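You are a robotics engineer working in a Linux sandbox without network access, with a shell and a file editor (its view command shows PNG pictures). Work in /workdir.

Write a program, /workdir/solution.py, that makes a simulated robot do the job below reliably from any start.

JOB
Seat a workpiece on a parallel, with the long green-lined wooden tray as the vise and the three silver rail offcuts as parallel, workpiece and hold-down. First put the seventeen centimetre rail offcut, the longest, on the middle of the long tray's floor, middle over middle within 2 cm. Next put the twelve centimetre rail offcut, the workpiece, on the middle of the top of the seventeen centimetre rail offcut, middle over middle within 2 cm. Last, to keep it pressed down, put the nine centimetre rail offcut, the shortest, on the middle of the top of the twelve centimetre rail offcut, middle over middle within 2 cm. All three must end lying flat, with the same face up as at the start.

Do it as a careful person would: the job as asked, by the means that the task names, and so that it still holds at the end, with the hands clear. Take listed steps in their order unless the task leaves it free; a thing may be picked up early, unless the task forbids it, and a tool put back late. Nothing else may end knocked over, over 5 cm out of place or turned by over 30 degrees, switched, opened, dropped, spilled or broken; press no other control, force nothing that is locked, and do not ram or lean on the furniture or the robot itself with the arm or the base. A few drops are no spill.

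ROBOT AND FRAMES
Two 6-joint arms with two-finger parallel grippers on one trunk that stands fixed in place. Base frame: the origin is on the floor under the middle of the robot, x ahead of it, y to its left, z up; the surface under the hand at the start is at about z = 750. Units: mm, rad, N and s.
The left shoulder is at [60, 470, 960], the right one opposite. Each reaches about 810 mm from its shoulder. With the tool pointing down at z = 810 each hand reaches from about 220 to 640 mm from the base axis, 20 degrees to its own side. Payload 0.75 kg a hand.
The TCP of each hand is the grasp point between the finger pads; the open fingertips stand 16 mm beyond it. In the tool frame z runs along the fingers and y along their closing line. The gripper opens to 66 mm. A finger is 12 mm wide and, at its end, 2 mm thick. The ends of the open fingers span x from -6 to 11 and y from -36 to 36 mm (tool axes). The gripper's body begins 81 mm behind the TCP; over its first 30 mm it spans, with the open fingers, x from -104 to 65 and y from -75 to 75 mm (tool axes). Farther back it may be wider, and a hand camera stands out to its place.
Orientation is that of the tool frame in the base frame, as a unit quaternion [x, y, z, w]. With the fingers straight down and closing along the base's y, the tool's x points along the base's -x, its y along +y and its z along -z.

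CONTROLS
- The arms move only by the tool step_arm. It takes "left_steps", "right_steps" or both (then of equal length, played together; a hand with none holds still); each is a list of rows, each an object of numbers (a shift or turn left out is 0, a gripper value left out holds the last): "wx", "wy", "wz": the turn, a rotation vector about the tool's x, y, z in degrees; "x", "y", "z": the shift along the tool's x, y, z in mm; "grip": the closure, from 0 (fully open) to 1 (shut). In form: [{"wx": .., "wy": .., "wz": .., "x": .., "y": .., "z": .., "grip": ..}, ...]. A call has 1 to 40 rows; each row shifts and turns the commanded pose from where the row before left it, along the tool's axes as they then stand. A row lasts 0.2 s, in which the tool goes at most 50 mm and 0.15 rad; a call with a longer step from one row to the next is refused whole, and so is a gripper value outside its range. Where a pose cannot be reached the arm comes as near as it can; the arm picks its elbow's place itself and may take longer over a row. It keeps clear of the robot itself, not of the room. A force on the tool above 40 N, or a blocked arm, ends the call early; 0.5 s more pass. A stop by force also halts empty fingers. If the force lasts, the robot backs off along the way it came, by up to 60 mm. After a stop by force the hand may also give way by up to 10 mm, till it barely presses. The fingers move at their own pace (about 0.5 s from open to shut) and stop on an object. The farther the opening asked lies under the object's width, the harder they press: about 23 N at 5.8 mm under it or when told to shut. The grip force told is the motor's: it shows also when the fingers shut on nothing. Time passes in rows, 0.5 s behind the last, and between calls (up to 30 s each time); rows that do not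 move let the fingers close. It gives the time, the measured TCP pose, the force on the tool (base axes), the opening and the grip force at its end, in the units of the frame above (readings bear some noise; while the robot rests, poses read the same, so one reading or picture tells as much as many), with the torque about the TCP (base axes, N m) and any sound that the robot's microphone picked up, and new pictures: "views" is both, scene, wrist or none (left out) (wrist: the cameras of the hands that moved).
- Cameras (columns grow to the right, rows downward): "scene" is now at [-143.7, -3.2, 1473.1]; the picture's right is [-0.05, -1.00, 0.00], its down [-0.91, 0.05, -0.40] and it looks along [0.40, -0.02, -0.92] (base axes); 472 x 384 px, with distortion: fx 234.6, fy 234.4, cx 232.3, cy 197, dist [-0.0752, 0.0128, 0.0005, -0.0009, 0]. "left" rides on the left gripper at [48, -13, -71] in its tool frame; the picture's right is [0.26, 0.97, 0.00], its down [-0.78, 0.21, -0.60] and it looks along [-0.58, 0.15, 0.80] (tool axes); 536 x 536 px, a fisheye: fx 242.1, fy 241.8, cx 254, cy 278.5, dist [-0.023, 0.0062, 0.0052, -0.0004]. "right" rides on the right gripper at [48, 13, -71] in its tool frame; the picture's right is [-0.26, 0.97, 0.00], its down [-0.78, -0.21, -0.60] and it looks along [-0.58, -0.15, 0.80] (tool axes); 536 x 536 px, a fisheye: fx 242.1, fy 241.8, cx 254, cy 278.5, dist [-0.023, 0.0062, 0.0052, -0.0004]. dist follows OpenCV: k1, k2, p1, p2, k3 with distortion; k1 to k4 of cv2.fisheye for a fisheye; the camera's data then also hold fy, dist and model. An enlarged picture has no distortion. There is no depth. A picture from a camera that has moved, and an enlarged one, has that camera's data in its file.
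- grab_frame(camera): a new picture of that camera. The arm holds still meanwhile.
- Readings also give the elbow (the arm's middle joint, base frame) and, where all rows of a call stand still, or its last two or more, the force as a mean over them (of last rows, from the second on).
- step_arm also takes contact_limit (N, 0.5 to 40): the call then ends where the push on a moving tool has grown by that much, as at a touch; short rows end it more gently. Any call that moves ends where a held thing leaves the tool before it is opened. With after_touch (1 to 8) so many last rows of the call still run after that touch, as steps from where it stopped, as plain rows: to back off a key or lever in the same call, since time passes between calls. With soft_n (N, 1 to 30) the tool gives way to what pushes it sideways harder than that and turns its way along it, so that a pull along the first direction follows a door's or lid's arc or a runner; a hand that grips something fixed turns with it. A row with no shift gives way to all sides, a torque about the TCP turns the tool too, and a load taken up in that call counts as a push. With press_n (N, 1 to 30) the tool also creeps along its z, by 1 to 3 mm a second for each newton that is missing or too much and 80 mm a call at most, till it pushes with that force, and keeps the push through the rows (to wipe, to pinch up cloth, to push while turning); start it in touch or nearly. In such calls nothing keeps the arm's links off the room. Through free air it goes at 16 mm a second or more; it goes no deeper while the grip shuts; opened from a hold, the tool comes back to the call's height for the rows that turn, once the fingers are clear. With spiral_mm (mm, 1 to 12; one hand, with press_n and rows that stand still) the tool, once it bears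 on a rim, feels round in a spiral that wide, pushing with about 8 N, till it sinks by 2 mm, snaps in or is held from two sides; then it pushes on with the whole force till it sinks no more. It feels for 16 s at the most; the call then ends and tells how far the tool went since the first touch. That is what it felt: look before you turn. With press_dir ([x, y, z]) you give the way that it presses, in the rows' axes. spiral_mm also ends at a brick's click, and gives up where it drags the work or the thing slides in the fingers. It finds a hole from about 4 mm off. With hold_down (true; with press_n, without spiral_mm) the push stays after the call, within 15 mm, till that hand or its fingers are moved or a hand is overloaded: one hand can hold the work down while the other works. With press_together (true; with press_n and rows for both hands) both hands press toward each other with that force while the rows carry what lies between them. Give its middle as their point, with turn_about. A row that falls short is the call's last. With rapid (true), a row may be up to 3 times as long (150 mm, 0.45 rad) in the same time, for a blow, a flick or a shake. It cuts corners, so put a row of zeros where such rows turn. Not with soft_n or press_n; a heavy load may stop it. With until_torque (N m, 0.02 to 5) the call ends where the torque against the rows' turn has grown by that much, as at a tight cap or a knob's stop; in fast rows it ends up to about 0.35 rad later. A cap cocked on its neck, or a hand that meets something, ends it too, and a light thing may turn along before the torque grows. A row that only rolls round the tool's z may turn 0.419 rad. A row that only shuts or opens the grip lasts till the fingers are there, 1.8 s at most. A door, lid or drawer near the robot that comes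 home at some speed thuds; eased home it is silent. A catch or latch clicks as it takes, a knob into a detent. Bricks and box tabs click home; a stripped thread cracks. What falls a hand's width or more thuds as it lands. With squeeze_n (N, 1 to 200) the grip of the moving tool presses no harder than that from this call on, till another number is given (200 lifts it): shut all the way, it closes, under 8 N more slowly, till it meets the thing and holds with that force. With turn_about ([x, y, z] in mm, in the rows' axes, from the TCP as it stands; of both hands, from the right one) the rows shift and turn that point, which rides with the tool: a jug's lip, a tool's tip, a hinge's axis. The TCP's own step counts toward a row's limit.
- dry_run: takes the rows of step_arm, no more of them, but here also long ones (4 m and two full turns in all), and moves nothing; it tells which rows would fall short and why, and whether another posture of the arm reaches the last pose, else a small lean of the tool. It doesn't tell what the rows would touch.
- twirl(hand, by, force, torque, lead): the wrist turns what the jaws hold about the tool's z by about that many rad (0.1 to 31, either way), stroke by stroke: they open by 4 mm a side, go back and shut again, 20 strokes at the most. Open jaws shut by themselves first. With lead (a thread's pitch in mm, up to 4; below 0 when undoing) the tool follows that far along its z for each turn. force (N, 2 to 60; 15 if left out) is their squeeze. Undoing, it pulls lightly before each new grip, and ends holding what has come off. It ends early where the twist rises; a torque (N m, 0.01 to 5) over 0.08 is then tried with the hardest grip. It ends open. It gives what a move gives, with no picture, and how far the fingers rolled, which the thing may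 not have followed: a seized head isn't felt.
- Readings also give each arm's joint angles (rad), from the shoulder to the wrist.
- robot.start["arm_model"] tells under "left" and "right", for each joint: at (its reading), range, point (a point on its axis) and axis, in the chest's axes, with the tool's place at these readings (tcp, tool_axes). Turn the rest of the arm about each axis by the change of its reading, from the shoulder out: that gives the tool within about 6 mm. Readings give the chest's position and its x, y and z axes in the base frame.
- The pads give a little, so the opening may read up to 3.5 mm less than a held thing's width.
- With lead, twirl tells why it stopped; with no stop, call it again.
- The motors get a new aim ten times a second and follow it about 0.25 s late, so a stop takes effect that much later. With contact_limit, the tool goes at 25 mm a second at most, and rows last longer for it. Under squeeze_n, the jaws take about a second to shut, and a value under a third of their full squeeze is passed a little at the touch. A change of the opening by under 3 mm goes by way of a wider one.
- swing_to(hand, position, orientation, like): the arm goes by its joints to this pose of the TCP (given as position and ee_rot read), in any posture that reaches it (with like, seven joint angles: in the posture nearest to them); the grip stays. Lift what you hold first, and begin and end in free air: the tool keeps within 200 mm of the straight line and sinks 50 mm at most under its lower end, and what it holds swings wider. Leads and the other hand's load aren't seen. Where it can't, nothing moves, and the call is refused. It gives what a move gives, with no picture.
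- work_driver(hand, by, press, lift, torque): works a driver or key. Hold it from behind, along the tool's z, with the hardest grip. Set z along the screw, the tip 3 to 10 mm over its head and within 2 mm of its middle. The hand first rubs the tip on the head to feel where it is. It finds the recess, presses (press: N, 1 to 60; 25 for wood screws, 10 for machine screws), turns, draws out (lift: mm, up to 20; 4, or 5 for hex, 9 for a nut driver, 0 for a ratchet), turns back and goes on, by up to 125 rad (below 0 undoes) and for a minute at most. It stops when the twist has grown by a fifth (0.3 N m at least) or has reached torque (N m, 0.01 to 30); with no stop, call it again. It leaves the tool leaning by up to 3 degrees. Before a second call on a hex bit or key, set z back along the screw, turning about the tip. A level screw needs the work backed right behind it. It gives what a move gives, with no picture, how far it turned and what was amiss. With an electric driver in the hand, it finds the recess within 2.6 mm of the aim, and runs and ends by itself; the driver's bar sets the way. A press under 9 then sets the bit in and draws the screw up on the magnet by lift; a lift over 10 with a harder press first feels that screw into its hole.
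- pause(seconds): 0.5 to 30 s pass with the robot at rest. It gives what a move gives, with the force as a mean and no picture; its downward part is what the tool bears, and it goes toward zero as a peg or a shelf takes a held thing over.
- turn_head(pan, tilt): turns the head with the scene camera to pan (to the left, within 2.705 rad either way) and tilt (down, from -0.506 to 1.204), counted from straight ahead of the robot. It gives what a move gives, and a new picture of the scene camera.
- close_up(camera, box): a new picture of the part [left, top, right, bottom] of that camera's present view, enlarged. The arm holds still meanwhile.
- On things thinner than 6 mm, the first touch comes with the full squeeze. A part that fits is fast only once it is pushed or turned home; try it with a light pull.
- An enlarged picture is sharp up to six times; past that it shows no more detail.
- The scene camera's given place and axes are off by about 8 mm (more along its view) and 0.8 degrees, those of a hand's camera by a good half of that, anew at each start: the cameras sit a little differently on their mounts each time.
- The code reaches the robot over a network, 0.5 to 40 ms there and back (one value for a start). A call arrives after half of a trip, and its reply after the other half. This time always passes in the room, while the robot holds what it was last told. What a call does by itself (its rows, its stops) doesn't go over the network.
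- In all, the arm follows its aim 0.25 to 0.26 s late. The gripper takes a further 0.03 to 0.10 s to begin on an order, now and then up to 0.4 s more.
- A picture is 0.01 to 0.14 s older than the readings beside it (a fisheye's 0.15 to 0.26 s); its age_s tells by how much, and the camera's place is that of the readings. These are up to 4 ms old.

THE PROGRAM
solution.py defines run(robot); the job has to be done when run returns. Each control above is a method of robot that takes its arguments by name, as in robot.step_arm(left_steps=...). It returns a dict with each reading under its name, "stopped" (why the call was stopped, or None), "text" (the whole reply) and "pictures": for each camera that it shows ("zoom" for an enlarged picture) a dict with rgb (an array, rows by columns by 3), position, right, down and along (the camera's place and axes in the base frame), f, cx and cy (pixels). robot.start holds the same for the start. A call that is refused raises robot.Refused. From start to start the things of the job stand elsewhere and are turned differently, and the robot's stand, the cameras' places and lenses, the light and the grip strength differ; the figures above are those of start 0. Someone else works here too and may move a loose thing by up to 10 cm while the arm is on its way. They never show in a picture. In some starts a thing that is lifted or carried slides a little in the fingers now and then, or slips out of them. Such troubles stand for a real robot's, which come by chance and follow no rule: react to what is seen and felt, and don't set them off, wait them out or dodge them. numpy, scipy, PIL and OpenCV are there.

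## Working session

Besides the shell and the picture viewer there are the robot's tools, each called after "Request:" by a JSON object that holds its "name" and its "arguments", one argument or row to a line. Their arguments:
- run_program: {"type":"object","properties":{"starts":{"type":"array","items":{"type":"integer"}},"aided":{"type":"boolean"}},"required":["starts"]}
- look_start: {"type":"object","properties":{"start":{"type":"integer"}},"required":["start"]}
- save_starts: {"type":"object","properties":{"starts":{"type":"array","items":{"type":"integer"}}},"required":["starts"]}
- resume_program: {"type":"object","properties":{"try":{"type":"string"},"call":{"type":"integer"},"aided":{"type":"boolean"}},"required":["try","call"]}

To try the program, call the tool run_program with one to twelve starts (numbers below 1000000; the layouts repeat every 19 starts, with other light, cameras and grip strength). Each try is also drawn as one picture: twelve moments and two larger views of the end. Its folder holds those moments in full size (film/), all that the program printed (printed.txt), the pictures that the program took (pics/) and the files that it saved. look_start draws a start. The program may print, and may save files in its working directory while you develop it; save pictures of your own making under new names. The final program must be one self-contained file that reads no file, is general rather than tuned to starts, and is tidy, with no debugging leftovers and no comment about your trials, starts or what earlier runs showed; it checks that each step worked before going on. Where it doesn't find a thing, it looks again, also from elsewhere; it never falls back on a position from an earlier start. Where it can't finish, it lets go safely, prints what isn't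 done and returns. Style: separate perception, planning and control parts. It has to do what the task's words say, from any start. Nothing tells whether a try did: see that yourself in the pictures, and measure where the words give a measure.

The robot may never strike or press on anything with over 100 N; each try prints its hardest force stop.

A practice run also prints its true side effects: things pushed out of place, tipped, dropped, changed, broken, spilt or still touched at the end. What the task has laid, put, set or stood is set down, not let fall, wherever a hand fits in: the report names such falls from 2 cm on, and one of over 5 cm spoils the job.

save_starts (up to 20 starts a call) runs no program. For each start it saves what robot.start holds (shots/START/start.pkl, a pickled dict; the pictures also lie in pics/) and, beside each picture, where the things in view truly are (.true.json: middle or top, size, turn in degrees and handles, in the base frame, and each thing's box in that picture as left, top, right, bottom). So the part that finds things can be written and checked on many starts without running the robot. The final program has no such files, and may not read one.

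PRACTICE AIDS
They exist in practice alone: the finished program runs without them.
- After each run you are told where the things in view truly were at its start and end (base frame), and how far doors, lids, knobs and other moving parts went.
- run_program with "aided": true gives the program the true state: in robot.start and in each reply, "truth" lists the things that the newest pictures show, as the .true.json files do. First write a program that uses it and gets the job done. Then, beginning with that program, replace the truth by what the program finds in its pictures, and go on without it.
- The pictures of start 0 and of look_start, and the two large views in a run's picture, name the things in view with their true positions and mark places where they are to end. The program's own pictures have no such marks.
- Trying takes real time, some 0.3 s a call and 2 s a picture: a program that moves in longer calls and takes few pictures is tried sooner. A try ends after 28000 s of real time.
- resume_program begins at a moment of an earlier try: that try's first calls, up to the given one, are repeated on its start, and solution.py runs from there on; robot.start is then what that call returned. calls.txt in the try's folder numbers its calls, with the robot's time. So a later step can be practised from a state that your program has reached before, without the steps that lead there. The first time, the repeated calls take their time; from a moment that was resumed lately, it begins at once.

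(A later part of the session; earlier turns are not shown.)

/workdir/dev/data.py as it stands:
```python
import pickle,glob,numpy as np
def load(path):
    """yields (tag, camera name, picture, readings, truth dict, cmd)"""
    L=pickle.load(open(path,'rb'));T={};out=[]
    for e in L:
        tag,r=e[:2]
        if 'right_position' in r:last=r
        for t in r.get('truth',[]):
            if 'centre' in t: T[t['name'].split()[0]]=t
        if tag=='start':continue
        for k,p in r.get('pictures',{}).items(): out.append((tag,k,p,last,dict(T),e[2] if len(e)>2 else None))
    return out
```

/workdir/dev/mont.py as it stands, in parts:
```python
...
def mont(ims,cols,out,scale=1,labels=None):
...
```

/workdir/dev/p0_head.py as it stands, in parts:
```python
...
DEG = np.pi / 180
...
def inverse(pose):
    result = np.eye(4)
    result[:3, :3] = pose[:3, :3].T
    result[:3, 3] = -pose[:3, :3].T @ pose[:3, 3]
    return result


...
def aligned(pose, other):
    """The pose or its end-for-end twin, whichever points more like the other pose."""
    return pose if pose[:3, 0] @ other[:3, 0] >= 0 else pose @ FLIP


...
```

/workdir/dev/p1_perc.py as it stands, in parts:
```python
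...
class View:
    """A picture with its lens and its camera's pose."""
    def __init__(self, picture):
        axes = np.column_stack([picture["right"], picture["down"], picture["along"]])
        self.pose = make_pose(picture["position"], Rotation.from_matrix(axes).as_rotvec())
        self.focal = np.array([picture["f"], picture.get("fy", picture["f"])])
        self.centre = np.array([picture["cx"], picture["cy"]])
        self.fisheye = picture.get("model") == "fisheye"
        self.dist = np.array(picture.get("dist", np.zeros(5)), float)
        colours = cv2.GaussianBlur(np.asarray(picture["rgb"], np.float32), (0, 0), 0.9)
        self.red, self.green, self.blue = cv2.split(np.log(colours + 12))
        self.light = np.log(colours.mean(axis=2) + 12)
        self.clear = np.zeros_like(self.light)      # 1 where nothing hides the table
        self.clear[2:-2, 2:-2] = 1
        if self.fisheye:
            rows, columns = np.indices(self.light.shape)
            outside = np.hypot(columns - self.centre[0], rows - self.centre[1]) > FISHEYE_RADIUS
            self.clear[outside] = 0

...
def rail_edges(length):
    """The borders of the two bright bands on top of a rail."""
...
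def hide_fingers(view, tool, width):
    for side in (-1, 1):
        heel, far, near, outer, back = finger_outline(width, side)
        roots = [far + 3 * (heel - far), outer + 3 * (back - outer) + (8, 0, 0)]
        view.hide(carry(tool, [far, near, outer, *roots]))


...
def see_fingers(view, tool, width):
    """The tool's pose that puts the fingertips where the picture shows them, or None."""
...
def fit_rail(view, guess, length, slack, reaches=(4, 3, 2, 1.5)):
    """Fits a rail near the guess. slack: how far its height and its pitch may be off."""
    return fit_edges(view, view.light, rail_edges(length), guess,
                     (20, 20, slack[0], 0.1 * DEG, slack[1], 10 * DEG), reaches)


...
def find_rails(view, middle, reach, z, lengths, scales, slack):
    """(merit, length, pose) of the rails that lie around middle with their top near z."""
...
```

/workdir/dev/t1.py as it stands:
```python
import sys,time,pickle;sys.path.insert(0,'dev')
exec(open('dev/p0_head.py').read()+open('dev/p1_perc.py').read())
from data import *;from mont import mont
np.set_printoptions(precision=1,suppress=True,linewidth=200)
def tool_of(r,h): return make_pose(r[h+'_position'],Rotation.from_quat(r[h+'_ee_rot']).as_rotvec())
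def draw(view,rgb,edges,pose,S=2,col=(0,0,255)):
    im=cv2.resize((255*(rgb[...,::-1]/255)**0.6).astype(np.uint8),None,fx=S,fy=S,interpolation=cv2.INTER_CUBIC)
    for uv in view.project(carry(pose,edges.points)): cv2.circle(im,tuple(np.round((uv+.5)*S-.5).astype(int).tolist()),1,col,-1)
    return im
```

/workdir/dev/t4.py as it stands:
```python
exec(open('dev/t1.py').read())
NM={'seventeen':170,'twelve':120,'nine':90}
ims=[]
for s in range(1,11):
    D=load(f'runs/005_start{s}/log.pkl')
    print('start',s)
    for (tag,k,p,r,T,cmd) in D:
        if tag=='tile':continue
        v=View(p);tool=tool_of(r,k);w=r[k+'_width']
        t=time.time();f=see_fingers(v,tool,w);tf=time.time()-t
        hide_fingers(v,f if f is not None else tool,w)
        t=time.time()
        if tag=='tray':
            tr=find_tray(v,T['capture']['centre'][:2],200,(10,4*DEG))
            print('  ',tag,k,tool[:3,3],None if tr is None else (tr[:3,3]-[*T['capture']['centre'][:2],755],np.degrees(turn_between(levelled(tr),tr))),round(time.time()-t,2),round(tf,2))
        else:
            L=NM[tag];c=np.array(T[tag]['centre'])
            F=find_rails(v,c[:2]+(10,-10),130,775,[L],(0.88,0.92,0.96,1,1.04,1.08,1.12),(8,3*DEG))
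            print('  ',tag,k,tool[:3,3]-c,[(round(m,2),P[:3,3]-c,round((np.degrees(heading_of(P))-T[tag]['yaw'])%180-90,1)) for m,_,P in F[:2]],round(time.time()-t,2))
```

```bash
cd /workdir; sed -i "s/if tag=='tile':continue/if tag=='tile' or k=='scene':continue/" dev/t4.py; python dev/t4.py | sed 's/np.float64//g; s/array//g'
```

```text
start 1
   twelve right [ -4.    0.1 179.7] [((0.98), ([ 3.1, 22.6, -0.9]), (-1.4))] 0.36
   twelve right [  0.2   2.8 104.1] [((0.95), ([-3.4, 13.7, -7.2]), (-2.6))] 0.28
   twelve right [ 1.4  2.9 53.6] [((0.91), ([-1.8,  6.3, -7.8]), (-3.4))] 0.24
   seventeen right [  3.5  -3.3 178.2] [((1.0), ([-27.2,  20.3,  11. ]), (1.8)), ((1.0), ([-27.2,  20.3,  11. ]), (1.8))] 0.43
   seventeen right [  4.    2.3 104.1] [((1.0), ([-15.2,   7.2,  -7.5]), (-1.9)), ((1.0), ([-15.2,   7.2,  -7.5]), (-1.9))] 0.42
   seventeen right [ 4.   2.2 57.5] [((0.99), ([-10.4,   2.6,  -3.7]), (-2.7)), ((0.99), ([-10.4,   2.6,  -3.7]), (-2.7))] 0.52
   tray right [332.8 -31.9 899.9] (([-7.7, 17.7,  4.3]), ([3.6, 3.5, 0.1])) 0.06 0.19
   tray right [336.  -27.7 836.7] (([-12.3,   5.4,  -9.1]), ([3.6, 3.5, 0.1])) 0.06 0.2
   nine left [ -0.5   2.9 181.1] [((1.0), ([ 12.1, -14.9, -10.3]), (-3.8))] 0.23
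   nine left [  3.   -0.6 103. ] [((1.0), ([  4.8,   0.4, -23.9]), (-3.4))] 0.3
   nine left [ 9.9 -1.  54.7] [((0.92), ([ 11.5,   1.7, -16.6]), (-3.5))] 0.25
   tray left [331.7 -24.5 906.9] (([ -2.5, -13.7,  -5.5]), ([ 0.1, -0.8, -0. ])) 0.05 0.2
   tray left [335.3 -29.5 840. ] (([  3.9,  -3.7, -20.9]), ([ 0.3, -0.9, -0. ])) 0.05 0.19
start 2
   twelve right [ -2.5  -2.  180.7] [((1.0), ([ 7.9,  2.6, -1.2]), (1.0))] 0.38
   twelve right [  3.5   1.8 104.3] [((1.0), ([ 1.4, -1.4, -7. ]), (1.2))] 0.23
   twelve right [ 4.   1.6 54.2] [((1.0), ([-1.4, -0.4, -6.1]), (1.7))] 0.27
   seventeen right [ -1.1  -2.9 179. ] [((1.0), ([ 3.7,  1.3, -0. ]), (2.3)), ((1.0), ([ 3.7,  1.3, -0. ]), (2.3))] 0.27
   seventeen right [  1.4   1.1 103.5] [((1.0), ([  2.9,  -0.6, -11.2]), (1.3)), ((0.99), ([  2.9,  -0.6, -11.2]), (1.3))] 0.29
   seventeen right [ 1.4  0.7 58.5] [((1.0), ([ 0.7, -0. , -6. ]), (1.6)), ((1.0), ([ 0.7, -0. , -6. ]), (1.6))] 0.29
   tray right [454.1 -61.6 900.6] (([12.1, -2.3, -0.8]), ([-1.3, -1.9,  0. ])) 0.05 0.19
   tray right [457.7 -61.7 835.9] (([ 1.7, -0.8, -6.9]), ([-1.3, -1.9,  0. ])) 0.05 0.21
   nine left [ -2.    4.3 179.2] [((1.0), ([12.8, -9.6, -7.2]), (-0.9))] 0.21
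   nine left [  3.   -0.6 104.9] [((1.0), ([  4.7,   2.4, -21.9]), (-0.8))] 0.22
   nine left [ 3.6 -1.3 55.1] [((0.99), ([  4.5,   0.5, -12.1]), (-0.9))] 0.23
   tray left [435.8  41.3 904.6] (([-2.9, -5.5, -3.6]), ([ 1.9, -1.5, -0. ])) 0.05 0.2
   tray left [437.2  39.9 839.5] (([ -3. ,   0.4, -11.1]), ([1.7, 2.9, 0. ])) 0.06 0.19
start 3
   twelve right [  0.9  -0.3 181.3] [((1.0), ([ -6.6,  10.8, -16.5]), (1.2))] 0.37
   twelve right [  2.8   4.7 103.6] [((1.0), ([  0.8,   1.7, -18.4]), (0.7))] 0.31
   twelve right [ 3.1  5.4 54.6] [((1.0), ([  2. ,   2.8, -16.8]), (0.6))] 0.24
   tray right [ 376.7 -115.1  905.1] (([-2.9,  5.9, -5.9]), ([-0.5,  0.3, -0. ])) 0.05 0.2
   tray right [ 379.2 -110.9  839.7] (([ -4.7,   1.7, -16.6]), ([-0.5,  0.7, -0. ])) 0.06 0.2
   nine left [ -6.    2.8 180.3] [((1.0), ([  0.6,  -6. , -10.3]), (-0.9))] 0.24
   nine left [  1.1  -0.9 104.8] [((1.0), ([ -3.7,   0.5, -23.3]), (-0.7))] 0.27
   nine left [ 3.  -2.1 55.4] [((0.94), ([  0.2,   1.2, -14.8]), (-0.4))] 0.31
   seventeen left [  1.6   1.7 180.2] [((1.0), ([-12.3,  -0.6,   1.1]), (-3.8)), ((1.0), ([-12.3,  -0.6,   1.1]), (-3.8))] 0.31
   seventeen left [  1.7  -1.8 104.2] [((1.0), ([ -2.8,   7.3, -16.2]), (-1.0))] 0.35
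   seventeen left [ 2.1 -3.4 58.9] [((1.0), ([-0.7,  6.4, -8.3]), (-0.9)), ((1.0), ([-0.7,  6.4, -8.3]), (-0.9))] 0.33
   tray left [329.4 -33.3 902.5] (([ 1.4,  1.6, -3.4]), ([1.1, 1.4, 0. ])) 0.06 0.19
   tray left [330.3 -35.7 839.4] (([ -6.1,   6.5, -16.2]), ([1. , 1.5, 0. ])) 0.06 0.19
start 4
   twelve right [  2.7  -2.5 181.9] [((1.0), ([  0.1,  10.9, -14.7]), (-0.3))] 0.37
   twelve right [  2.4  -1.4 105. ] [((1.0), ([ -2.7,   6.2, -18. ]), (-0.7)), ((1.0), ([ -2.7,   6.2, -18.2]), (-0.6))] 0.35
   twelve right [ 2.8  0.3 52.3] [((1.0), ([ -4.8,   4.3, -14.7]), (-0.7))] 0.27
   seventeen right [  8.2  -4.  174.9] [((0.99), ([-4.5,  9.5, -2.2]), (0.8)), ((0.99), ([-4.5,  9.5, -2.2]), (0.8))] 0.29
   seventeen right [ 10.4   1.  103.6] [((1.0), ([ -4.7,   5. , -17.1]), (-0.2)), ((1.0), ([ -4.7,   5. , -17.1]), (-0.2))] 0.3
   seventeen right [11.4  0.4 57.3] [((0.99), ([ -4.4,   2.1, -12.6]), (-0.4)), ((0.99), ([ -4.4,   2.1, -12.6]), (-0.4))] 0.36
   tray right [380.1 -53.3 897.8] (([12.2,  5.4, -4.4]), ([ 1.9, -1.2, -0. ])) 0.06 0.29
   tray right [385.  -48.4 837.1] (([ -1.8,   3.7, -15.3]), ([ 2. , -1.2, -0. ])) 0.05 0.22
   nine left [ -4.3   4.2 181.2] [((1.0), ([ -0.8, -15.1,   0.8]), (1.0))] 0.32
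   nine left [ -0.3  -2.3 104. ] [((1.0), ([-0.9, -7.8, -5.6]), (1.1))] 0.28
   nine left [ 1.1 -4.5 55.4] [((0.99), ([-1.3, -7.8, -6. ]), (1.2))] 0.4
   tray left [358.7 -12.9 905. ] (([-2.9, -5.6,  0.6]), ([-0.3, -0.5,  0. ])) 0.07 0.26
   tray left [359.9 -15.5 839.8] (([-3.8, -2.7, -4.5]), ([-0.4, -0.4,  0. ])) 0.06 0.2
start 5
   twelve right [ -0.3  -1.1 181.6] [((1.0), ([-2.8,  6.7, -6.8]), (-0.3))] 0.35
   twelve right [  2.9   2.1 106. ] [((1.0), ([-0.6, -1.8, -8.1]), (-0.9))] 0.33
   twelve right [ 1.6  1.  54.7] [((0.94), ([ 0.2, -4.1, -7.3]), (-0.9))] 0.31
   seventeen right [  1.5  -2.7 178.8] [((0.98), ([-2.8,  6.2,  1.7]), (1.7)), ((0.98), ([-2.8,  6.2,  1.7]), (1.7))] 0.26
   seventeen right [  2.8   0.  104.1] [((0.97), ([  0.7,   0.5, -10.7]), (-0.7)), ((0.97), ([  0.7,   0.5, -10.7]), (-0.7))] 0.36
   seventeen right [ 2.9  0.1 60.4] [((0.99), ([ 2.2, -0. , -6.2]), (-0.8)), ((0.99), ([ 2.2, -0. , -6.2]), (-0.8))] 0.36
   tray right [378.7 -10.5 898.2] (([ 6.1,  6.8, -0.5]), ([0.1, 1.3, 0. ])) 0.06 0.21
   tray right [380.8  -7.7 836.2] (([ 1.8,  1.4, -9.6]), ([0.3, 1.2, 0. ])) 0.05 0.2
   nine left [ -3.    4.4 180.5] [((1.0), ([ -5.7, -13.3,  -8.9]), (-0.7))] 0.24
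   nine left [  2.1  -2.1 105.1] [((1.0), ([ -2.4,  -0.4, -18.6]), (-0.2))] 0.28
   nine left [ 2.4 -3.3 56.5] [((0.95), ([  0.2,   1.6, -13.3]), (0.1))] 0.27
   tray left [378.   -0.7 903.4] (([-5.2, -8.5, -3. ]), ([-0.1,  2.4, -0. ])) 0.06 0.21
   tray left [380.1  -3.7 840.8] (([ -2.6,   0.3, -16.5]), ([-0.3,  2.1, -0. ])) 0.06 0.22
start 6
   twelve right [ -3.2  -3.3 180.1] [((1.0), ([ 2.3, 11.7, -3. ]), (-3.2))] 0.33
   twelve right [  3.6   1.3 104.7] [((1.0), ([ -4.7,   2. , -11.7]), (-3.8))] 0.31
   twelve right [ 3.4  1.9 54.3] [((1.0), ([-5.7,  0.4, -7.3]), (-3.9))] 0.27
   seventeen right [  0.9  -2.1 178. ] [((0.97), ([-1.8,  9.1,  4.8]), (-0.9)), ((0.97), ([-1.8,  9.1,  4.8]), (-0.9))] 0.33
   seventeen right [  2.9   1.9 103.3] [((0.95), ([  1.5,   1.7, -11.7]), (-3.6)), ((0.95), ([  1.5,   1.7, -11.9]), (-3.6))] 0.4
   seventeen right [ 3.5  2.  58. ] [((0.96), ([ 1.1, -0.5, -7.2]), (-3.7)), ((0.95), ([ 1.1, -0.5, -7.2]), (-3.7))] 0.42
   tray right [ 384.1 -120.8  901.6] (([16.7,  1.7,  2.5]), ([ 1.3, -1.2, -0. ])) 0.08 0.24
   tray right [ 388.2 -117.2  837.2] (([  2.8,   1.1, -10. ]), ([ 1.3, -1. , -0. ])) 0.08 0.24
   nine left [ -0.8   2.1 181.8] [((1.0), ([-10.5, -17. ,  -5. ]), (-1.6))] 0.26
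   nine left [  2.   -1.9 105.8] [((1.0), ([-6.7, -2.3, -5.5]), (-1.0))] 0.25
   nine left [ 2.  -2.1 56.7] [((0.92), ([ -3.6,   1.6, -10.3]), (-0.6))] 0.34
   tray left [337.4 -26.9 905.2] (([-18.4,  -6.8,   1.4]), ([-1.7,  3.6, -0.1])) 0.06 0.22
   tray left [338.4 -29.9 839.9] (([-10.1,  -1.4,  -9.2]), ([-1.8,  4. , -0.1])) 0.09 0.25
start 7
   twelve right [ -3.8  -2.1 181.4] [((1.0), ([ 1.2, -5.5, -8.7]), (-0.2)), ((0.65), ([111.1,   0.9,   7.3]), (-89.3))] 0.61
   twelve right [  2.    1.6 106.1] [((1.0), ([ -0.6,  -9.1, -12.8]), (-0.3))] 0.47
   twelve right [ 2.7  1.9 57.2] [((0.97), ([  2.5,  -8.3, -10.5]), (-0.4)), ((0.97), ([  2.5,  -8.3, -10.5]), (-0.4))] 0.5
   seventeen right [  1.7  -3.  179.7] [((0.98), ([-1.1, -7. , -5.6]), (1.7)), ((0.98), ([-1.1, -7. , -5.6]), (1.7))] 0.45
   seventeen right [  2.3   0.  105.2] [((1.0), ([  4.2,  -8.2, -14.2]), (-0.2)), ((1.0), ([  4.2,  -8.2, -14.2]), (-0.2))] 0.46
   seventeen right [ 3.1  1.5 61.4] [((1.0), ([  5.8,  -6.2, -11.2]), (-0.1)), ((1.0), ([  5.8,  -6.2, -11.2]), (-0.1))] 0.77
   tray right [401.  -14.1 901.4] (([ 7.7, -6.2, -7.7]), ([-2.6,  1.5, -0. ])) 0.08 0.25
   tray right [405.6 -12.3 838.2] (([  4.8,  -6.5, -14.5]), ([-2.5,  1.6, -0. ])) 0.06 0.25
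   nine left [ -2.    3.1 179.5] [((1.0), ([ 8.8,  4.8, -6.8]), (-2.4))] 0.34
   nine left [  2.3  -1.2 103.4] [((1.0), ([  4.4,   5.7, -12.7]), (-2.9))] 0.29
   nine left [ 3.8 -2.8 54. ] [((0.95), ([  2.8,   1.9, -10.7]), (-3.4))] 0.29
   tray left [412.4  22.6 904.7] (([ 9.3,  7.5, -8.8]), ([ 3.8, -2.9, -0.1])) 0.09 0.25
   tray left [413.9  20.9 840.2] (([  5.8,   4.4, -14.4]), ([ 3.7, -3. , -0.1])) 0.09 0.27
start 8
   twelve right [ -5.1  -3.1 180.4] [((1.0), ([-11.7,  22.6,   0. ]), (0.1))] 0.36
   twelve right [ -1.2   2.3 106. ] [((1.0), ([-6. ,  8.4, -5.8]), (-0.9))] 0.43
   twelve right [ 1.1  3.6 53.4] [((1.0), ([-2.4,  5.9, -1.5]), (-1.2)), ((1.0), ([-2.4,  5.9, -1.7]), (-1.2))] 0.43
   seventeen right [  8.1  -1.6 179.2] [((0.99), ([-16.5,  10.7,  10.1]), (1.7)), ((0.99), ([-16.5,  10.7,  10.1]), (1.7))] 0.47
   seventeen right [  8.3   0.6 104.1] [((0.98), ([-11.7,   6.2,   0.2]), (-0.1)), ((0.98), ([-11.7,   6.2,   0.2]), (-0.1))] 0.32
   seventeen right [ 9.3  1.9 59.3] [((0.99), ([-8.9,  5.3,  3.5]), (-0.4)), ((0.99), ([-8.9,  5.3,  3.6]), (-0.4))] 0.68
   tray right [353.2 -62.3 901.7] (([-3.1,  5.3,  6.1]), ([2. , 2.1, 0. ])) 0.06 0.27
   tray right [356.  -59.9 836.5] (([-8. ,  7.1, -1.4]), ([2.1, 1.8, 0. ])) 0.05 0.2
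   nine left [ -2.1   3.9 180.2] [((1.0), ([ -6.9, -22. ,  -4. ]), (4.5))] 0.24
   nine left [  4.1  -2.4 106.3] [((1.0), ([ -4.1, -11.4, -11. ]), (5.1))] 0.35
   nine left [ 7.  55.  56.1] [((1.0), ([ 0.1, 43.2, -7.8]), (3.8))] 0.37
   tray left [336.  -25.5 903.5] (([ -4.3, -12.9,  -0. ]), ([-2.5,  1.2, -0. ])) 0.09 0.29
   tray left [336.6 -28.9 835.7] (([-2.6, -4.7, -1.7]), ([-2.5,  1.1, -0. ])) 0.06 0.23
start 9
   twelve right [ -2.4  -3.4 181.1] [((1.0), ([  2.9,  25.3, -13.1]), (-2.3))] 0.43
   twelve right [  3.2   0.5 105.9] [((1.0), ([ -5.6,  12.3, -20.4]), (-3.0))] 0.4
   twelve right [ 3.1  1.2 55.3] [((0.99), ([ -4.6,   8.8, -17.4]), (-3.3))] 0.32
   seventeen right [ 15.1  -2.5 179.8] [((0.97), ([-22.5,  11.5,  -0.3]), (0.4)), ((0.97), ([-22.5,  11.5,  -0.3]), (0.4))] 0.49
   seventeen right [ 16.    0.8 103.7] [((0.96), ([-13.5,   3.8, -19. ]), (-2.7)), ((0.95), ([-13.5,   3.8, -19. ]), (-2.7))] 0.48
   seventeen right [16.5  1.8 58.9] [((0.97), ([-10.8,   2.1, -16.4]), (-3.1)), ((0.97), ([-10.8,   2.1, -16.4]), (-3.1))] 0.42
   tray right [440.7 -45.  903.2] (([ 2.3,  5.1, -6.8]), ([2.4, 1.5, 0. ])) 0.06 0.25
   tray right [442.5 -42.9 838.1] (([ -9.8,   3.3, -17.9]), ([2.5, 1.5, 0. ])) 0.08 0.25
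   nine left [ -1.9   4.  182. ] [((1.0), ([ -0.6,   1.1, -12.4]), (0.1))] 0.35
   nine left [  3.1  -3.1 108.2] [((1.0), ([  1.3,   7.8, -22.3]), (0.4))] 0.41
   nine left [ 3.1 -3.4 56.5] [((0.96), ([  2.2,   8.3, -17.3]), (0.4))] 0.34
   tray left [403.   15.1 904.3] (([  0.7,   3.3, -12.4]), ([0.7, 1.1, 0. ])) 0.09 0.28
   tray left [405.   12.1 840.5] (([  1.8,   5.9, -21.4]), ([0.7, 0.7, 0. ])) 0.1 0.24
start 10
   twelve right [ -2.3  -2.4 180.9] [((1.0), ([-4.9,  9.6, -0.9]), (-2.5))] 0.39
   twelve right [  3.2   0.  105.4] [((1.0), ([-11.2,   0.3,  -8.2]), (-3.0))] 0.38
   twelve right [ 3.9  1.1 54. ] [((1.0), ([-7.4, -1.8, -4. ]), (-3.2)), ((1.0), ([-7.4, -1.8, -4. ]), (-3.2))] 0.37
   tray right [402.1 -14.4 902.6] (([-10.2,  -2.7,   5.4]), ([0.5, 2.8, 0. ])) 0.09 0.28
   tray right [403.1 -12.4 837.1] (([ -1.6, -13. ,  -7. ]), ([0.5, 2.7, 0. ])) 0.07 0.24
   nine left [ -1.9   2.2 178. ] [((1.0), ([-12.8,  -6.5,  -0.7]), (2.8))] 0.33
   nine left [  1.3  -3.6 105.9] [((0.99), ([-8.4,  1.4, -6.8]), (3.3))] 0.32
   nine left [ 1.6 -4.4 55.6] [((0.96), ([-5. ,  1.2, -3.1]), (3.7))] 0.33
   seventeen left [  1.5   2.2 177.9] [((1.0), ([-8.7,  7.1,  3.1]), (0.9))] 0.46
   seventeen left [  3.2  -2.5 103.6] [((1.0), ([-5.5,  9.1, -8.4]), (2.9))] 0.46
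   seventeen left [ 3.2 -1.8 56.7] [((1.0), ([-3. ,  9.2, -3.9]), (3.0)), ((1.0), ([-3. ,  9.2, -3.9]), (3.0))] 0.72
   tray left [467.1  73.7 902.8] (([-1.3, 11.6,  2.7]), ([-0.3,  2.3, -0. ])) 0.08 0.28
   tray left [470.4  71.2 836.6] (([-6.1,  7.6, -5. ]), ([-0.4,  2.7, -0. ])) 0.08 0.25
```

```bash
cd /workdir; cat > dev/t5.py <<'E'
exec(open('dev/t1.py').read())
D=load('runs/004_start0/log.pkl')
ims=[];lab=[]
for i,(tag,k,p,r,T,cmd) in enumerate(D):
    if k not in('left','right'):continue
    tool=tool_of(r,k)
    print(i,tag,k,tool[:3,3],r[k+'_width'],T.get('twelve',{}).get('centre'),T.get('twelve',{}).get('yaw'))
    ims.append((255*(p['rgb'][...,::-1]/255)**0.6).astype(np.uint8));lab.append(f'{i} {tag}')
mont(ims,5,'dev/a.png',0.6,lab)
E
python dev/t5.py
```

```text
0 pic right [341.3 -93.3 990.6] 0.1 [285.0, -267.0, 763.0] -90.0
1 pic right [ 284.8 -264.4  898.1] 65.7 [285.0, -267.0, 763.0] -90.0
2 pic right [ 286.6 -264.2  837.9] 65.7 [285.0, -267.0, 763.0] -90.0
3 pic right [ 288.4 -262.7  807.6] 52.9 [285.0, -267.0, 763.0] -90.0
4 pic right [ 288.  -262.5  785.1] 52.9 [285.0, -267.0, 763.0] -90.0
5 pic right [ 288.2 -262.9  784.7] 24.6 [285.0, -261.0, 763.0] -89.0
6 pic right [ 280.5 -270.3  813.8] 24.5 [278.0, -270.0, 792.0] -89.0
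8 pic right [372.  -54.7 854.2] 24.5 [375.0, -58.0, 831.0] -1.0
9 pic right [374.1 -51.3 818.7] 24.8 [377.0, -55.0, 793.0] 1.0
11 pic right [378.  -46.3 791.1] 24.9 [380.0, -50.0, 768.0] 2.0
12 pic right [376.3 -49.7 775.9] 65.5 [380.0, -49.0, 768.0] 2.0
13 pic right [371.7 -56.6 833.2] 65.8 [380.0, -50.0, 768.0] 2.0
14 pic right [371.  -53.5 837.8] 65.8 [380.0, -50.0, 768.0] 2.0
15 pic right [374.7 -50.5 809.9] 65.8 [380.0, -50.0, 768.0] 2.0
```

View /workdir/dev/a.png

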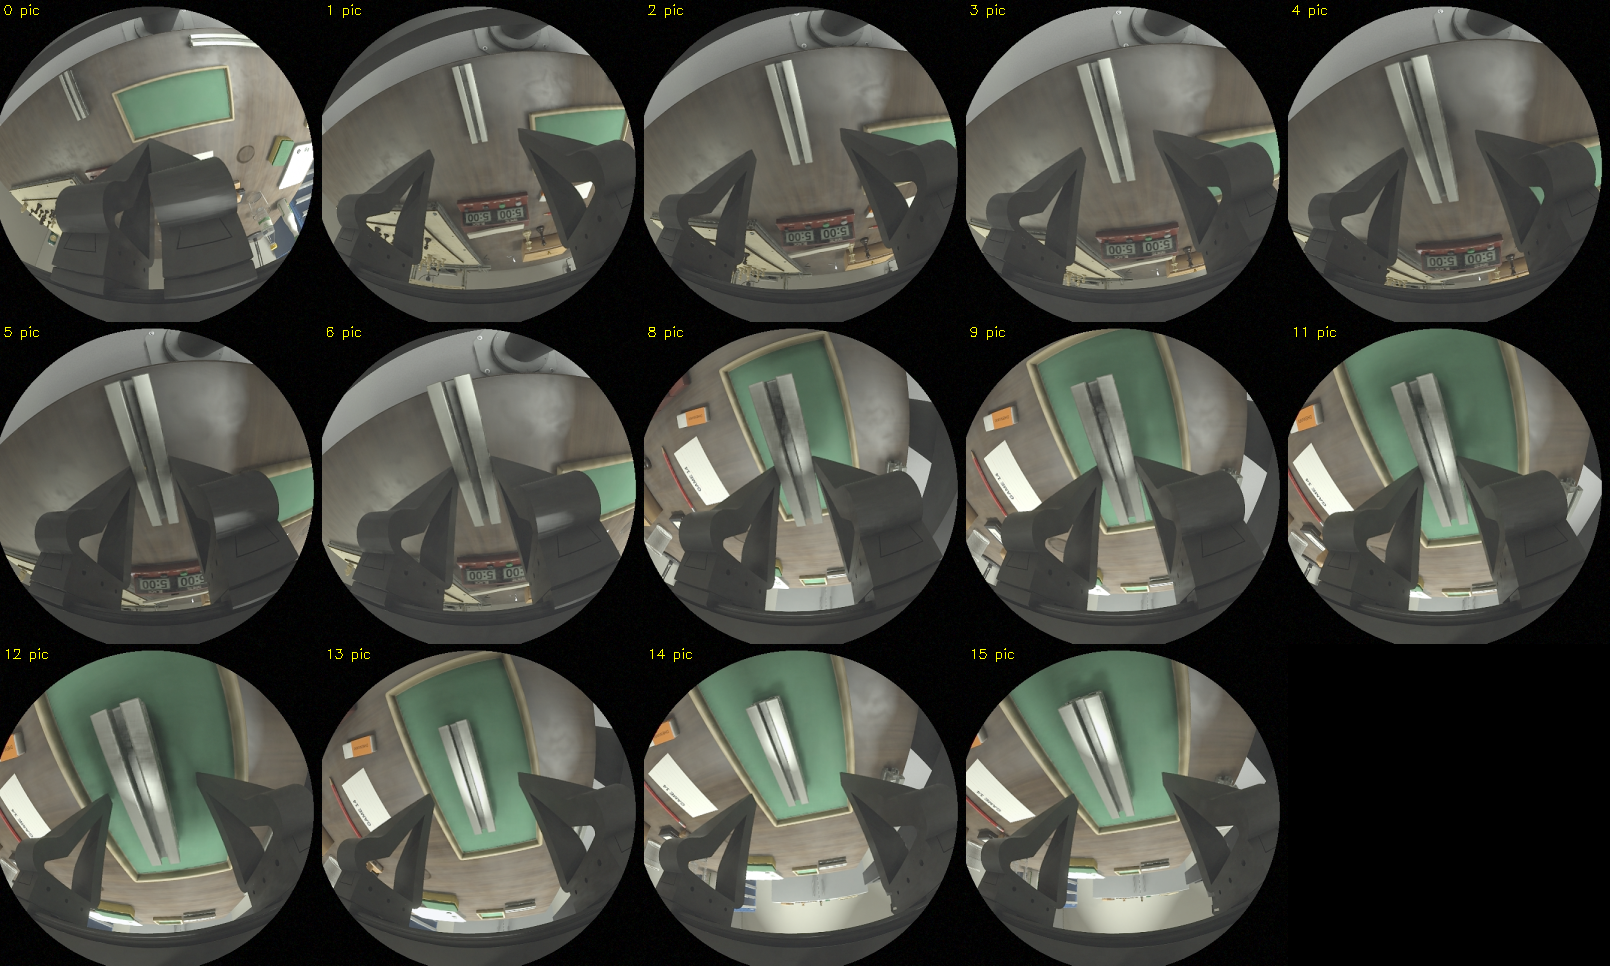

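```bash
cd /workdir; sed -i 's/self.light = np.log(colours.mean(axis=2) + 12)/self.light = np.log(colours.min(axis=2) + 12)      # silver outshines any colour here/' dev/p1_perc.py; cat > dev/t5.py <<'E'
exec(open('dev/t1.py').read())
D=load('runs/004_start0/log.pkl')
ims=[];lab=[]
mount=None
for i,(tag,k,p,r,T,cmd) in enumerate(D):
    if k not in('left','right') or i==0:continue
    tool=tool_of(r,k);v=View(p);w=r[k+'_width']
    f=see_fingers(v,tool,w)
    if mount is None: mount=inverse(tool)@f
    print(i,w,None if f is None else (inverse(tool)@f)[:3,3],end=' ')
    tl=tool@mount
    hide_fingers(v,tl,w)
    c=np.array(T['twelve']['centre'])
    F=find_rails(v,c[:2],100,c[2]+12,[120],(0.88,0.92,0.96,1,1.04,1.08,1.12),(8,8*DEG))
    if not F: print('none');continue
    P=F[0][2];fit=fit_rail(v,P,120,(8,8*DEG));P=fit.pose
    rel=inverse(tl)@P;rel=aligned(rel,np.eye(4))
    print(round(F[0][0],2),'rel',rel[:3,3],np.degrees(rel[:3,0]),'err',P[:3,3]-c,{k:round(float(x),2) for k,x in fit.support.items()})
    if i in (3,4,5,8,11,12):
        im=draw(v,p['rgb'],rail_edges(120),P,S=3)
        ims.append(im[180:1100,450:1000]);lab.append(str(i))
mont(ims,3,'dev/a.png',0.9,lab)
E
python dev/t5.py
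```

```text
1 65.7 [-1.7 -0.1  5.6] 0.99 rel [  9.1  -2.6 136. ] [57.2  2.4 -2.6] err [-8.8 -0.9 -6.5] {'front': 1.0, 'back': 1.0, 'side': 0.98, 'slot': 1.0}
2 65.7 [-2.   0.3  5.7] 1.0 rel [ 7.5 -3.1 80.3] [57.2  2.7 -2.4] err [ -3.2   1.  -11.2] {'front': 1.0, 'back': 1.0, 'side': 1.0, 'slot': 1.0}
3 52.9 [-1.8  0.1  6.2] 0.98 rel [ 6.6 -5.3 50.9] [57.2  2.9 -1.1] err [ -0.9  -0.3 -12. ] {'front': 1.0, 'back': 1.0, 'side': 0.98, 'slot': 1.0}
4 52.9 [-2.3 -0.   6.2] 0.96 rel [ 4.9 -7.  23.6] [57.2  3.  -0.9] err [ 0.  -2.2 -7.2] {'front': 0.88, 'back': 1.0, 'side': 0.95, 'slot': 1.0}
5 24.6 None 1.0 rel [ 5.  -0.4 21.6] [57.3  1.8 -1.2] err [ 0.2 -1.9 -5.5] {'front': 1.0, 'back': 1.0, 'side': 1.0, 'slot': 1.0}
6 24.5 None 1.0 rel [ 4.6  0.4 21.4] [57.3  1.5 -0.7] err [-0.9 -0.2 -5.2] {'front': 1.0, 'back': 1.0, 'side': 1.0, 'slot': 1.0}
8 24.5 [-1.  -0.3  2.5] 0.91 rel [ 4.7 -0.4 22.5] [57.3  1.4  1. ] err [-2.4  0.4 -4.9] {'front': 1.0, 'back': 1.0, 'side': 0.8, 'slot': 1.0}
9 24.8 [ 2.1  1.5 -5.7] 0.95 rel [ 4.5 -0.1 24.3] [57.3  0.6  1.4] err [-2.5  1.1 -4.2] {'front': 1.0, 'back': 1.0, 'side': 0.89, 'slot': 1.0}
11 24.9 [ 2.   0.9 -5.2] 0.98 rel [ 5.2 -0.2 21.8] [57.3 -0.2  2.1] err [-1.   1.  -4.4] {'front': 1.0, 'back': 1.0, 'side': 0.95, 'slot': 1.0}
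12 65.5 [-2.4 -0.3  5.6] 0.94 rel [ 1.4 -3.6  6.6] [57.2 -0.2  2.3] err [ 0.2 -0.3 -4.3] {'front': 0.5, 'back': 1.0, 'side': 1.0, 'slot': 1.0}
13 65.8 [-2.4 -0.1  5.8] 1.0 rel [-9.8 -6.3 59.2] [57.  -0.5  5.8] err [-3.1  3.   0. ] {'front': 1.0, 'back': 1.0, 'side': 1.0, 'slot': 1.0}
14 65.8 [-2.  -0.2  6. ] 1.0 rel [15.4 -9.7 65.3] [ 55.6   0.3 -13.9] err [-0.4  6.2 -1.9] {'front': 1.0, 'back': 1.0, 'side': 1.0, 'slot': 1.0}
15 65.8 [-2.4  0.   6.1] 1.0 rel [13.6 -6.7 39.6] [ 54.7   0.6 -16.9] err [ 1.9  4.2 -4.5] {'front': 1.0, 'back': 1.0, 'side': 1.0, 'slot': 1.0}
```

View /workdir/dev/a.png

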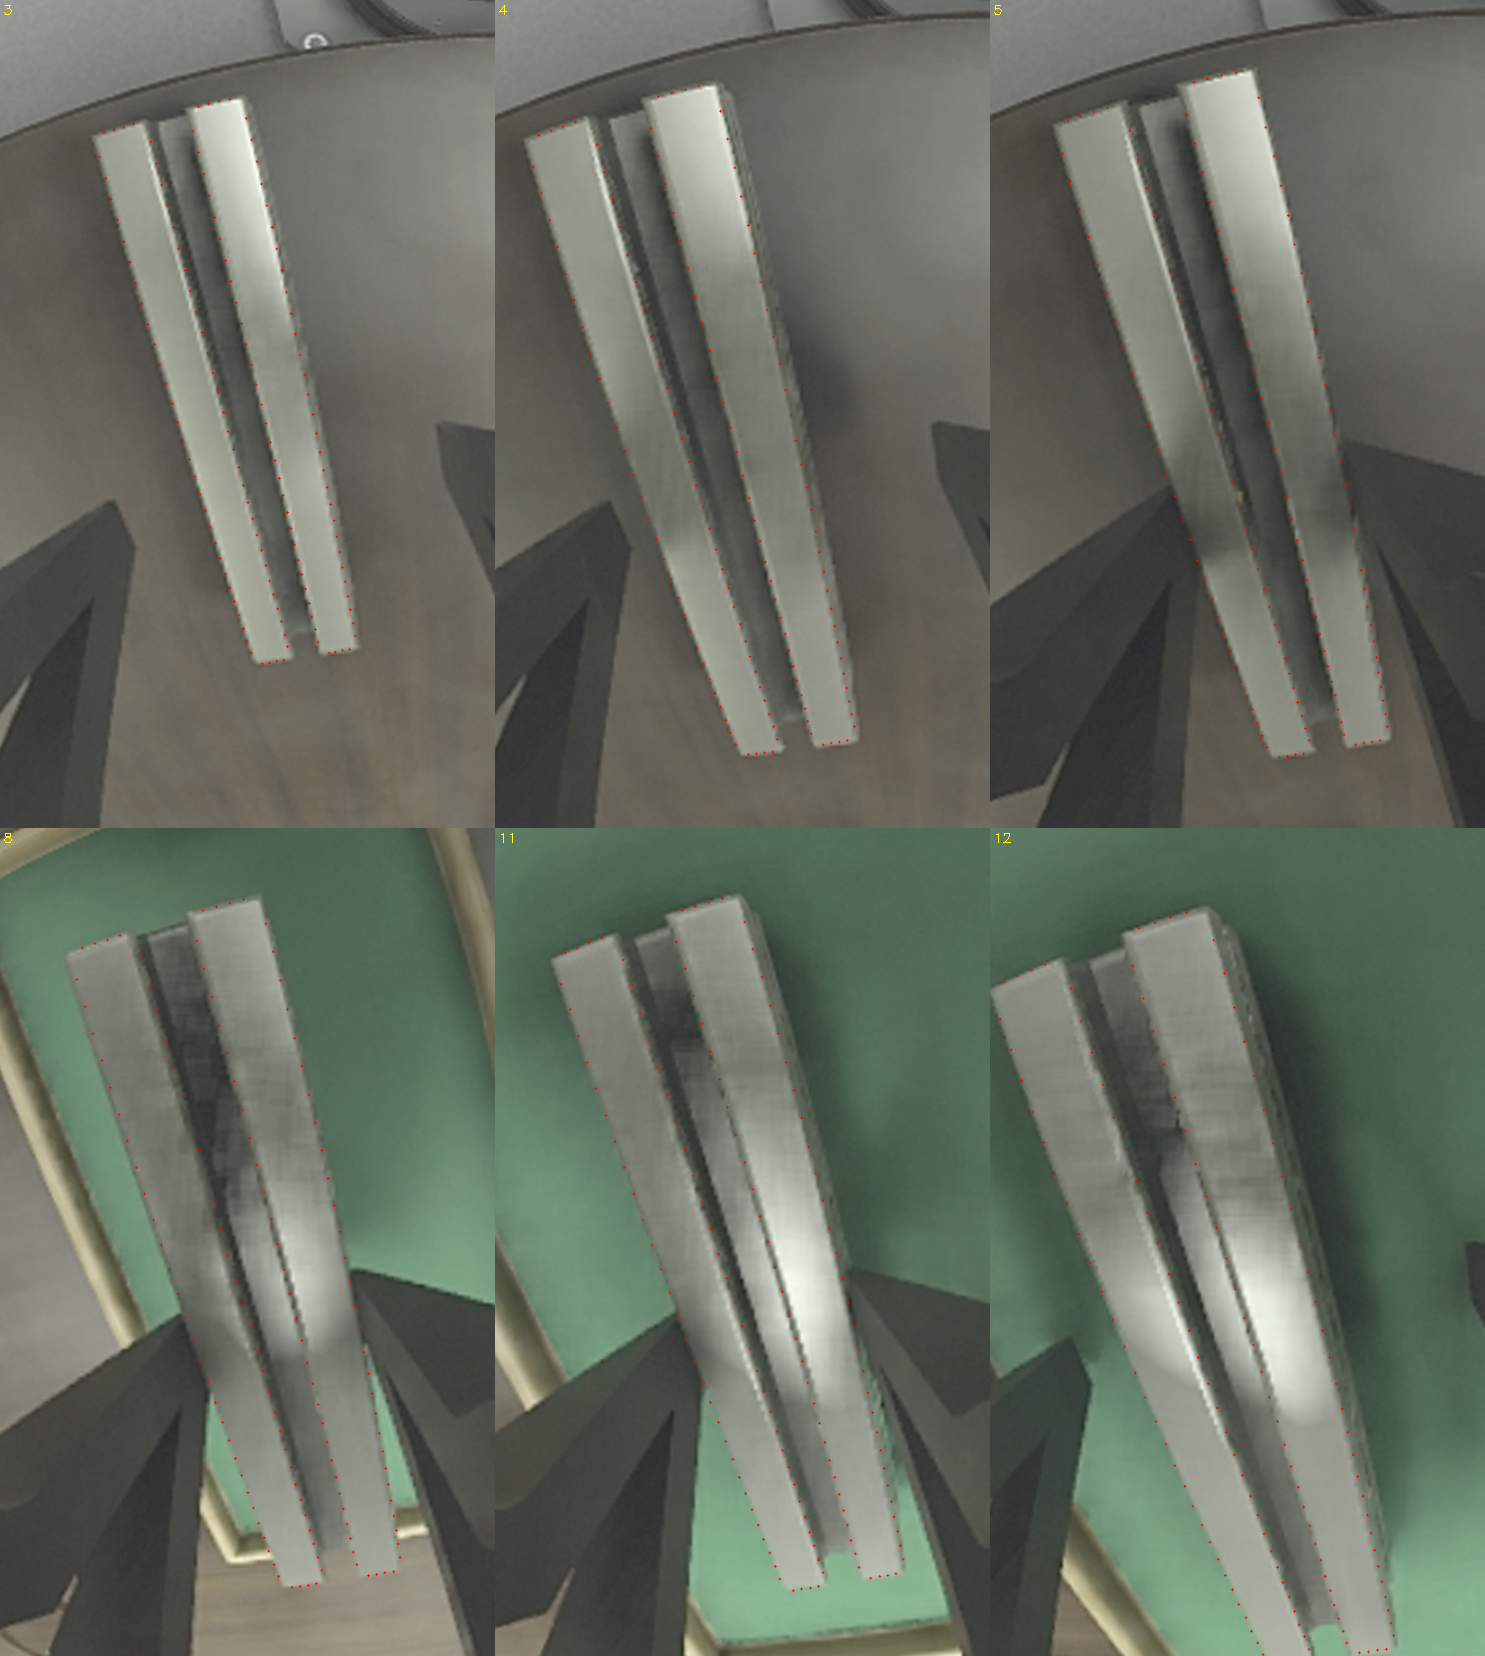

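```bash
cd /workdir; python - <<'E'
import pickle,numpy as np,json,glob
s=pickle.load(open('shots/3/start.pkl','rb'))
for k,v in s.items():
    if k in('pictures','text'):continue
    print(k,v)
print({k:v for k,v in s['pictures']['right'].items() if k!='rgb'})
L=pickle.load(open('runs/006_start4/log.pkl','rb'))
print({k:v for k,v in L[5][1].items() if k not in('pictures','truth')})
E
cat dev/lay.py
```

```text
stopped None
t 0.0
left_position [405.9, 180.3, 971.4]
left_ee_rot [0.001, 1.0, 0.005, -0.005]
left_wrist_force [0.0, 0.5, -0.1]
left_wrist_torque [-0.05, 0.02, 0.05]
left_width 65.7
left_finger_force 0.1
left_joint angles [0.698, 0.347, 0.0, 1.393, 0.0, 1.415, 0.696]
left_elbow [180.5, 366.6, 1223.6]
right_position [327.2, -132.8, 1027.7]
right_ee_rot [-0.001, 1.0, -0.004, -0.004]
right_wrist_force [-0.2, -0.5, 1.0]
right_wrist_torque [-0.04, 0.01, -0.02]
right_width 66.1
right_finger_force 0.1
right_joint angles [0.901, 0.253, 0.0, 1.344, 0.0, 1.555, 0.897]
right_elbow [143.4, -366.2, 1236.3]
chest position [0.1, 0.1, 960.1]
chest axes [[1.0, -0.0002, 0.0], [0.0002, 1.0, 0.0], [0.0, 0.0, 1.0]]
head pan, tilt [0.005, 1.168]
arm_model {'left': {'at': [0.69778, 0.34767, 0.0, 1.39312, -0.00035, 1.41546, 0.69586], 'range': [[-3.05433, 3.05433], [-1.81514, 1.22173], [0.0, 0.0], [0.03491, 3.10669], [-3.05433, 3.05433], [-1.8326, 2.19911], [-3.05433, 3.05433]], 'point': [[60.0, 470.0, -48.0], [60.0, 470.0, 0.0], [60.0, 470.0, 0.0], [181.2, 368.4, 261.8], [332.3, 241.7, 227.9], [407.8, 178.4, 211.0], [406.7, 179.4, 106.3]], 'axis': [[0.0, 0.0, -1.0], [0.6425, 0.7663, 0.0], [0.0, 0.0, 0.0], [0.6425, 0.7663, 0.0], [-0.7553, 0.6332, 0.1692], [0.6425, 0.7663, 0.0004], [0.011, -0.0097, 0.9999]], 'slides': [False, False, False, False, False, False, False], 'tcp': [405.7, 180.3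, 11.3], 'tool_axes': [[-0.9999, 0.001, 0.0102], [0.0011, 1.0, 0.0097], [-0.0102, 0.0097, -0.9999]]}, 'right': {'at': [0.89989, 0.25307, 0.0, 1.34478, 0.00087, 1.55491, 0.89745], 'range': [[-3.05433, 3.05433], [-1.81514, 1.22173], [0.0, 0.0], [0.03491, 3.10669], [-3.05433, 3.05433], [-1.8326, 2.19911], [-3.05433, 3.05433]], 'point': [[60.0, -470.0, -48.1], [60.0, -470.0, 0.0], [60.0, -470.0, 0.0], [142.5, -366.0, 275.5], [266.8, -209.4, 270.1], [329.0, -131.1, 267.4], [328.2, -132.0, 162.7]], 'axis': [[0.0, 0.0, 1.0], [-0.7832, 0.6217, 0.0], [0.0, 0.0, 0.0], [-0.7832, 0.6217, 0.0], [0.6215, 0.7829, -0.027], [-0.7832, 0.6218, 0.0008], [-0.0076, -0.0083, -0.9999]], 'slides': [False, False, False, False, False, False, False], 'tcp': [327.5, -132.8, 67.7], 'tool_axes': [[-1.0, -0.0016, 0.0069], [-0.0016, 1.0, -0.0082], [-0.0068, -0.0083, -0.9999]]}}
{'position': array([ 279.7, -119. , 1098.7]), 'right': array([ 0.2555,  0.9668, -0.0101]), 'down': array([ 0.7803, -0.2   ,  0.5925]), 'along': array([ 0.5708, -0.1593, -0.8055]), 'f': 242.1, 'cx': 254.0, 'cy': 278.5, 'fy': 241.8, 'dist': array([-0.023 ,  0.0062,  0.0052, -0.0004]), 'model': 'fisheye', 'age_s': 0.194}
{'stopped': None, 'text': "t: 9.4\nleft_position: [301.7, 400.1, 1029.6]\nleft_ee_rot: [0.0, 1.0, -0.007, -0.003]\nleft_wrist_force: [8.4, -2.1, 1.5]\nleft_mean force: [8.7, -3.19, 0.63]\nleft_wrist_torque: [0.03, -0.27, 0.03]\nleft_width: 66.1\nleft_finger_force: 0.1\nleft_joint angles: [0.269, -0.346, 0.0, 2.028, 0.016, 1.464, 0.267]\nleft_elbow: [16.2, 483.9, 1262.4]\nright_position: [379.0, -50.1, 831.5]\nright_ee_rot: [-0.706, 0.708, -0.003, -0.001]\nright_wrist_force: [-0.8, -2.5, 5.1]\nright_mean force: [-2.24, -3.79, 3.23]\nright_wrist_torque: [-0.23, 0.05, 0.08]\nright_width: 66.4\nright_finger_force: 0.0\nright_joint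 angles: [0.923, 0.749, 0.0, 1.192, -0.007, 1.204, -0.644]\nright_elbow: [210.1, -271.5, 1139.6]\nright joints allow a turn about the tool's z of: [3.665, -2.269]\nchest position: [0.1, -0.1, 960.0]\nchest axes: [[1.0, 0.0, 0.0], [0.0, 1.0, 0.0], [0.0, 0.0, 1.0]]\nhead pan, tilt: [-0.372, 0.951]", 't': 9.4, 'left_position': [301.7, 400.1, 1029.6], 'left_ee_rot': [0.0, 1.0, -0.007, -0.003], 'left_wrist_force': [8.4, -2.1, 1.5], 'left_mean force': [8.7, -3.19, 0.63], 'left_wrist_torque': [0.03, -0.27, 0.03], 'left_width': 66.1, 'left_finger_force': 0.1, 'left_joint angles': [0.269, -0.346, 0.0, 2.028, 0.016, 1.464, 0.267], 'left_elbow': [16.2, 483.9, 1262.4], 'right_position': [379.0, -50.1, 831.5], 'right_ee_rot': [-0.706, 0.708, -0.003, -0.001], 'right_wrist_force': [-0.8, -2.5, 5.1], 'right_mean force': [-2.24, -3.79, 3.23], 'right_wrist_torque': [-0.23, 0.05, 0.08], 'right_width': 66.4, 'right_finger_force': 0.0, 'right_joint angles': [0.923, 0.749, 0.0, 1.192, -0.007, 1.204, -0.644], 'right_elbow': [210.1, -271.5, 1139.6], "right joints allow a turn about the tool's z of": [3.665, -2.269], 'chest position': [0.1, -0.1, 960.0], 'chest axes': [[1.0, 0.0, 0.0], [0.0, 1.0, 0.0], [0.0, 0.0, 1.0]], 'head pan, tilt': [-0.372, 0.951]}
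import json,pickle,numpy as np,cv2
ims=[]
for i in range(19):
    s=pickle.load(open(f'shots/{i}/start.pkl','rb'))
    th={}
    for c in ['scene','left','right']:
        for t in json.load(open(f'shots/{i}/pics/000_{c}.true.json'))['things']:
            if 'centre' in t and 'moves' not in t: th[t['name']]=t
    print(i,s['left_position'],s['right_position'],s['head pan, tilt'],s['pictures']['scene']['position'],s['pictures']['scene']['rgb'].shape,s['pictures']['scene']['f'],s['pictures']['left']['rgb'].shape,s['pictures']['left']['f'], s['chest position'])
    for n,t in th.items():
        print('    ',n[:22].ljust(22),t['centre'],t.get('size'),t.get('yaw'))
    ims.append(s['pictures']['scene']['rgb'])
H=max(i.shape[0] for i in ims);W=max(i.shape[1] for i in ims)
for k in range(0,19,6):
    out=np.zeros((2*H,3*W,3),np.uint8)
    for j,im in enumerate(ims[k:k+6]):
        out[(j//3)*H:(j//3)*H+im.shape[0],(j%3)*W:(j%3)*W+im.shape[1]]=im
    cv2.imwrite(f'dev/m{k//6}.png',out[...,::-1])
```

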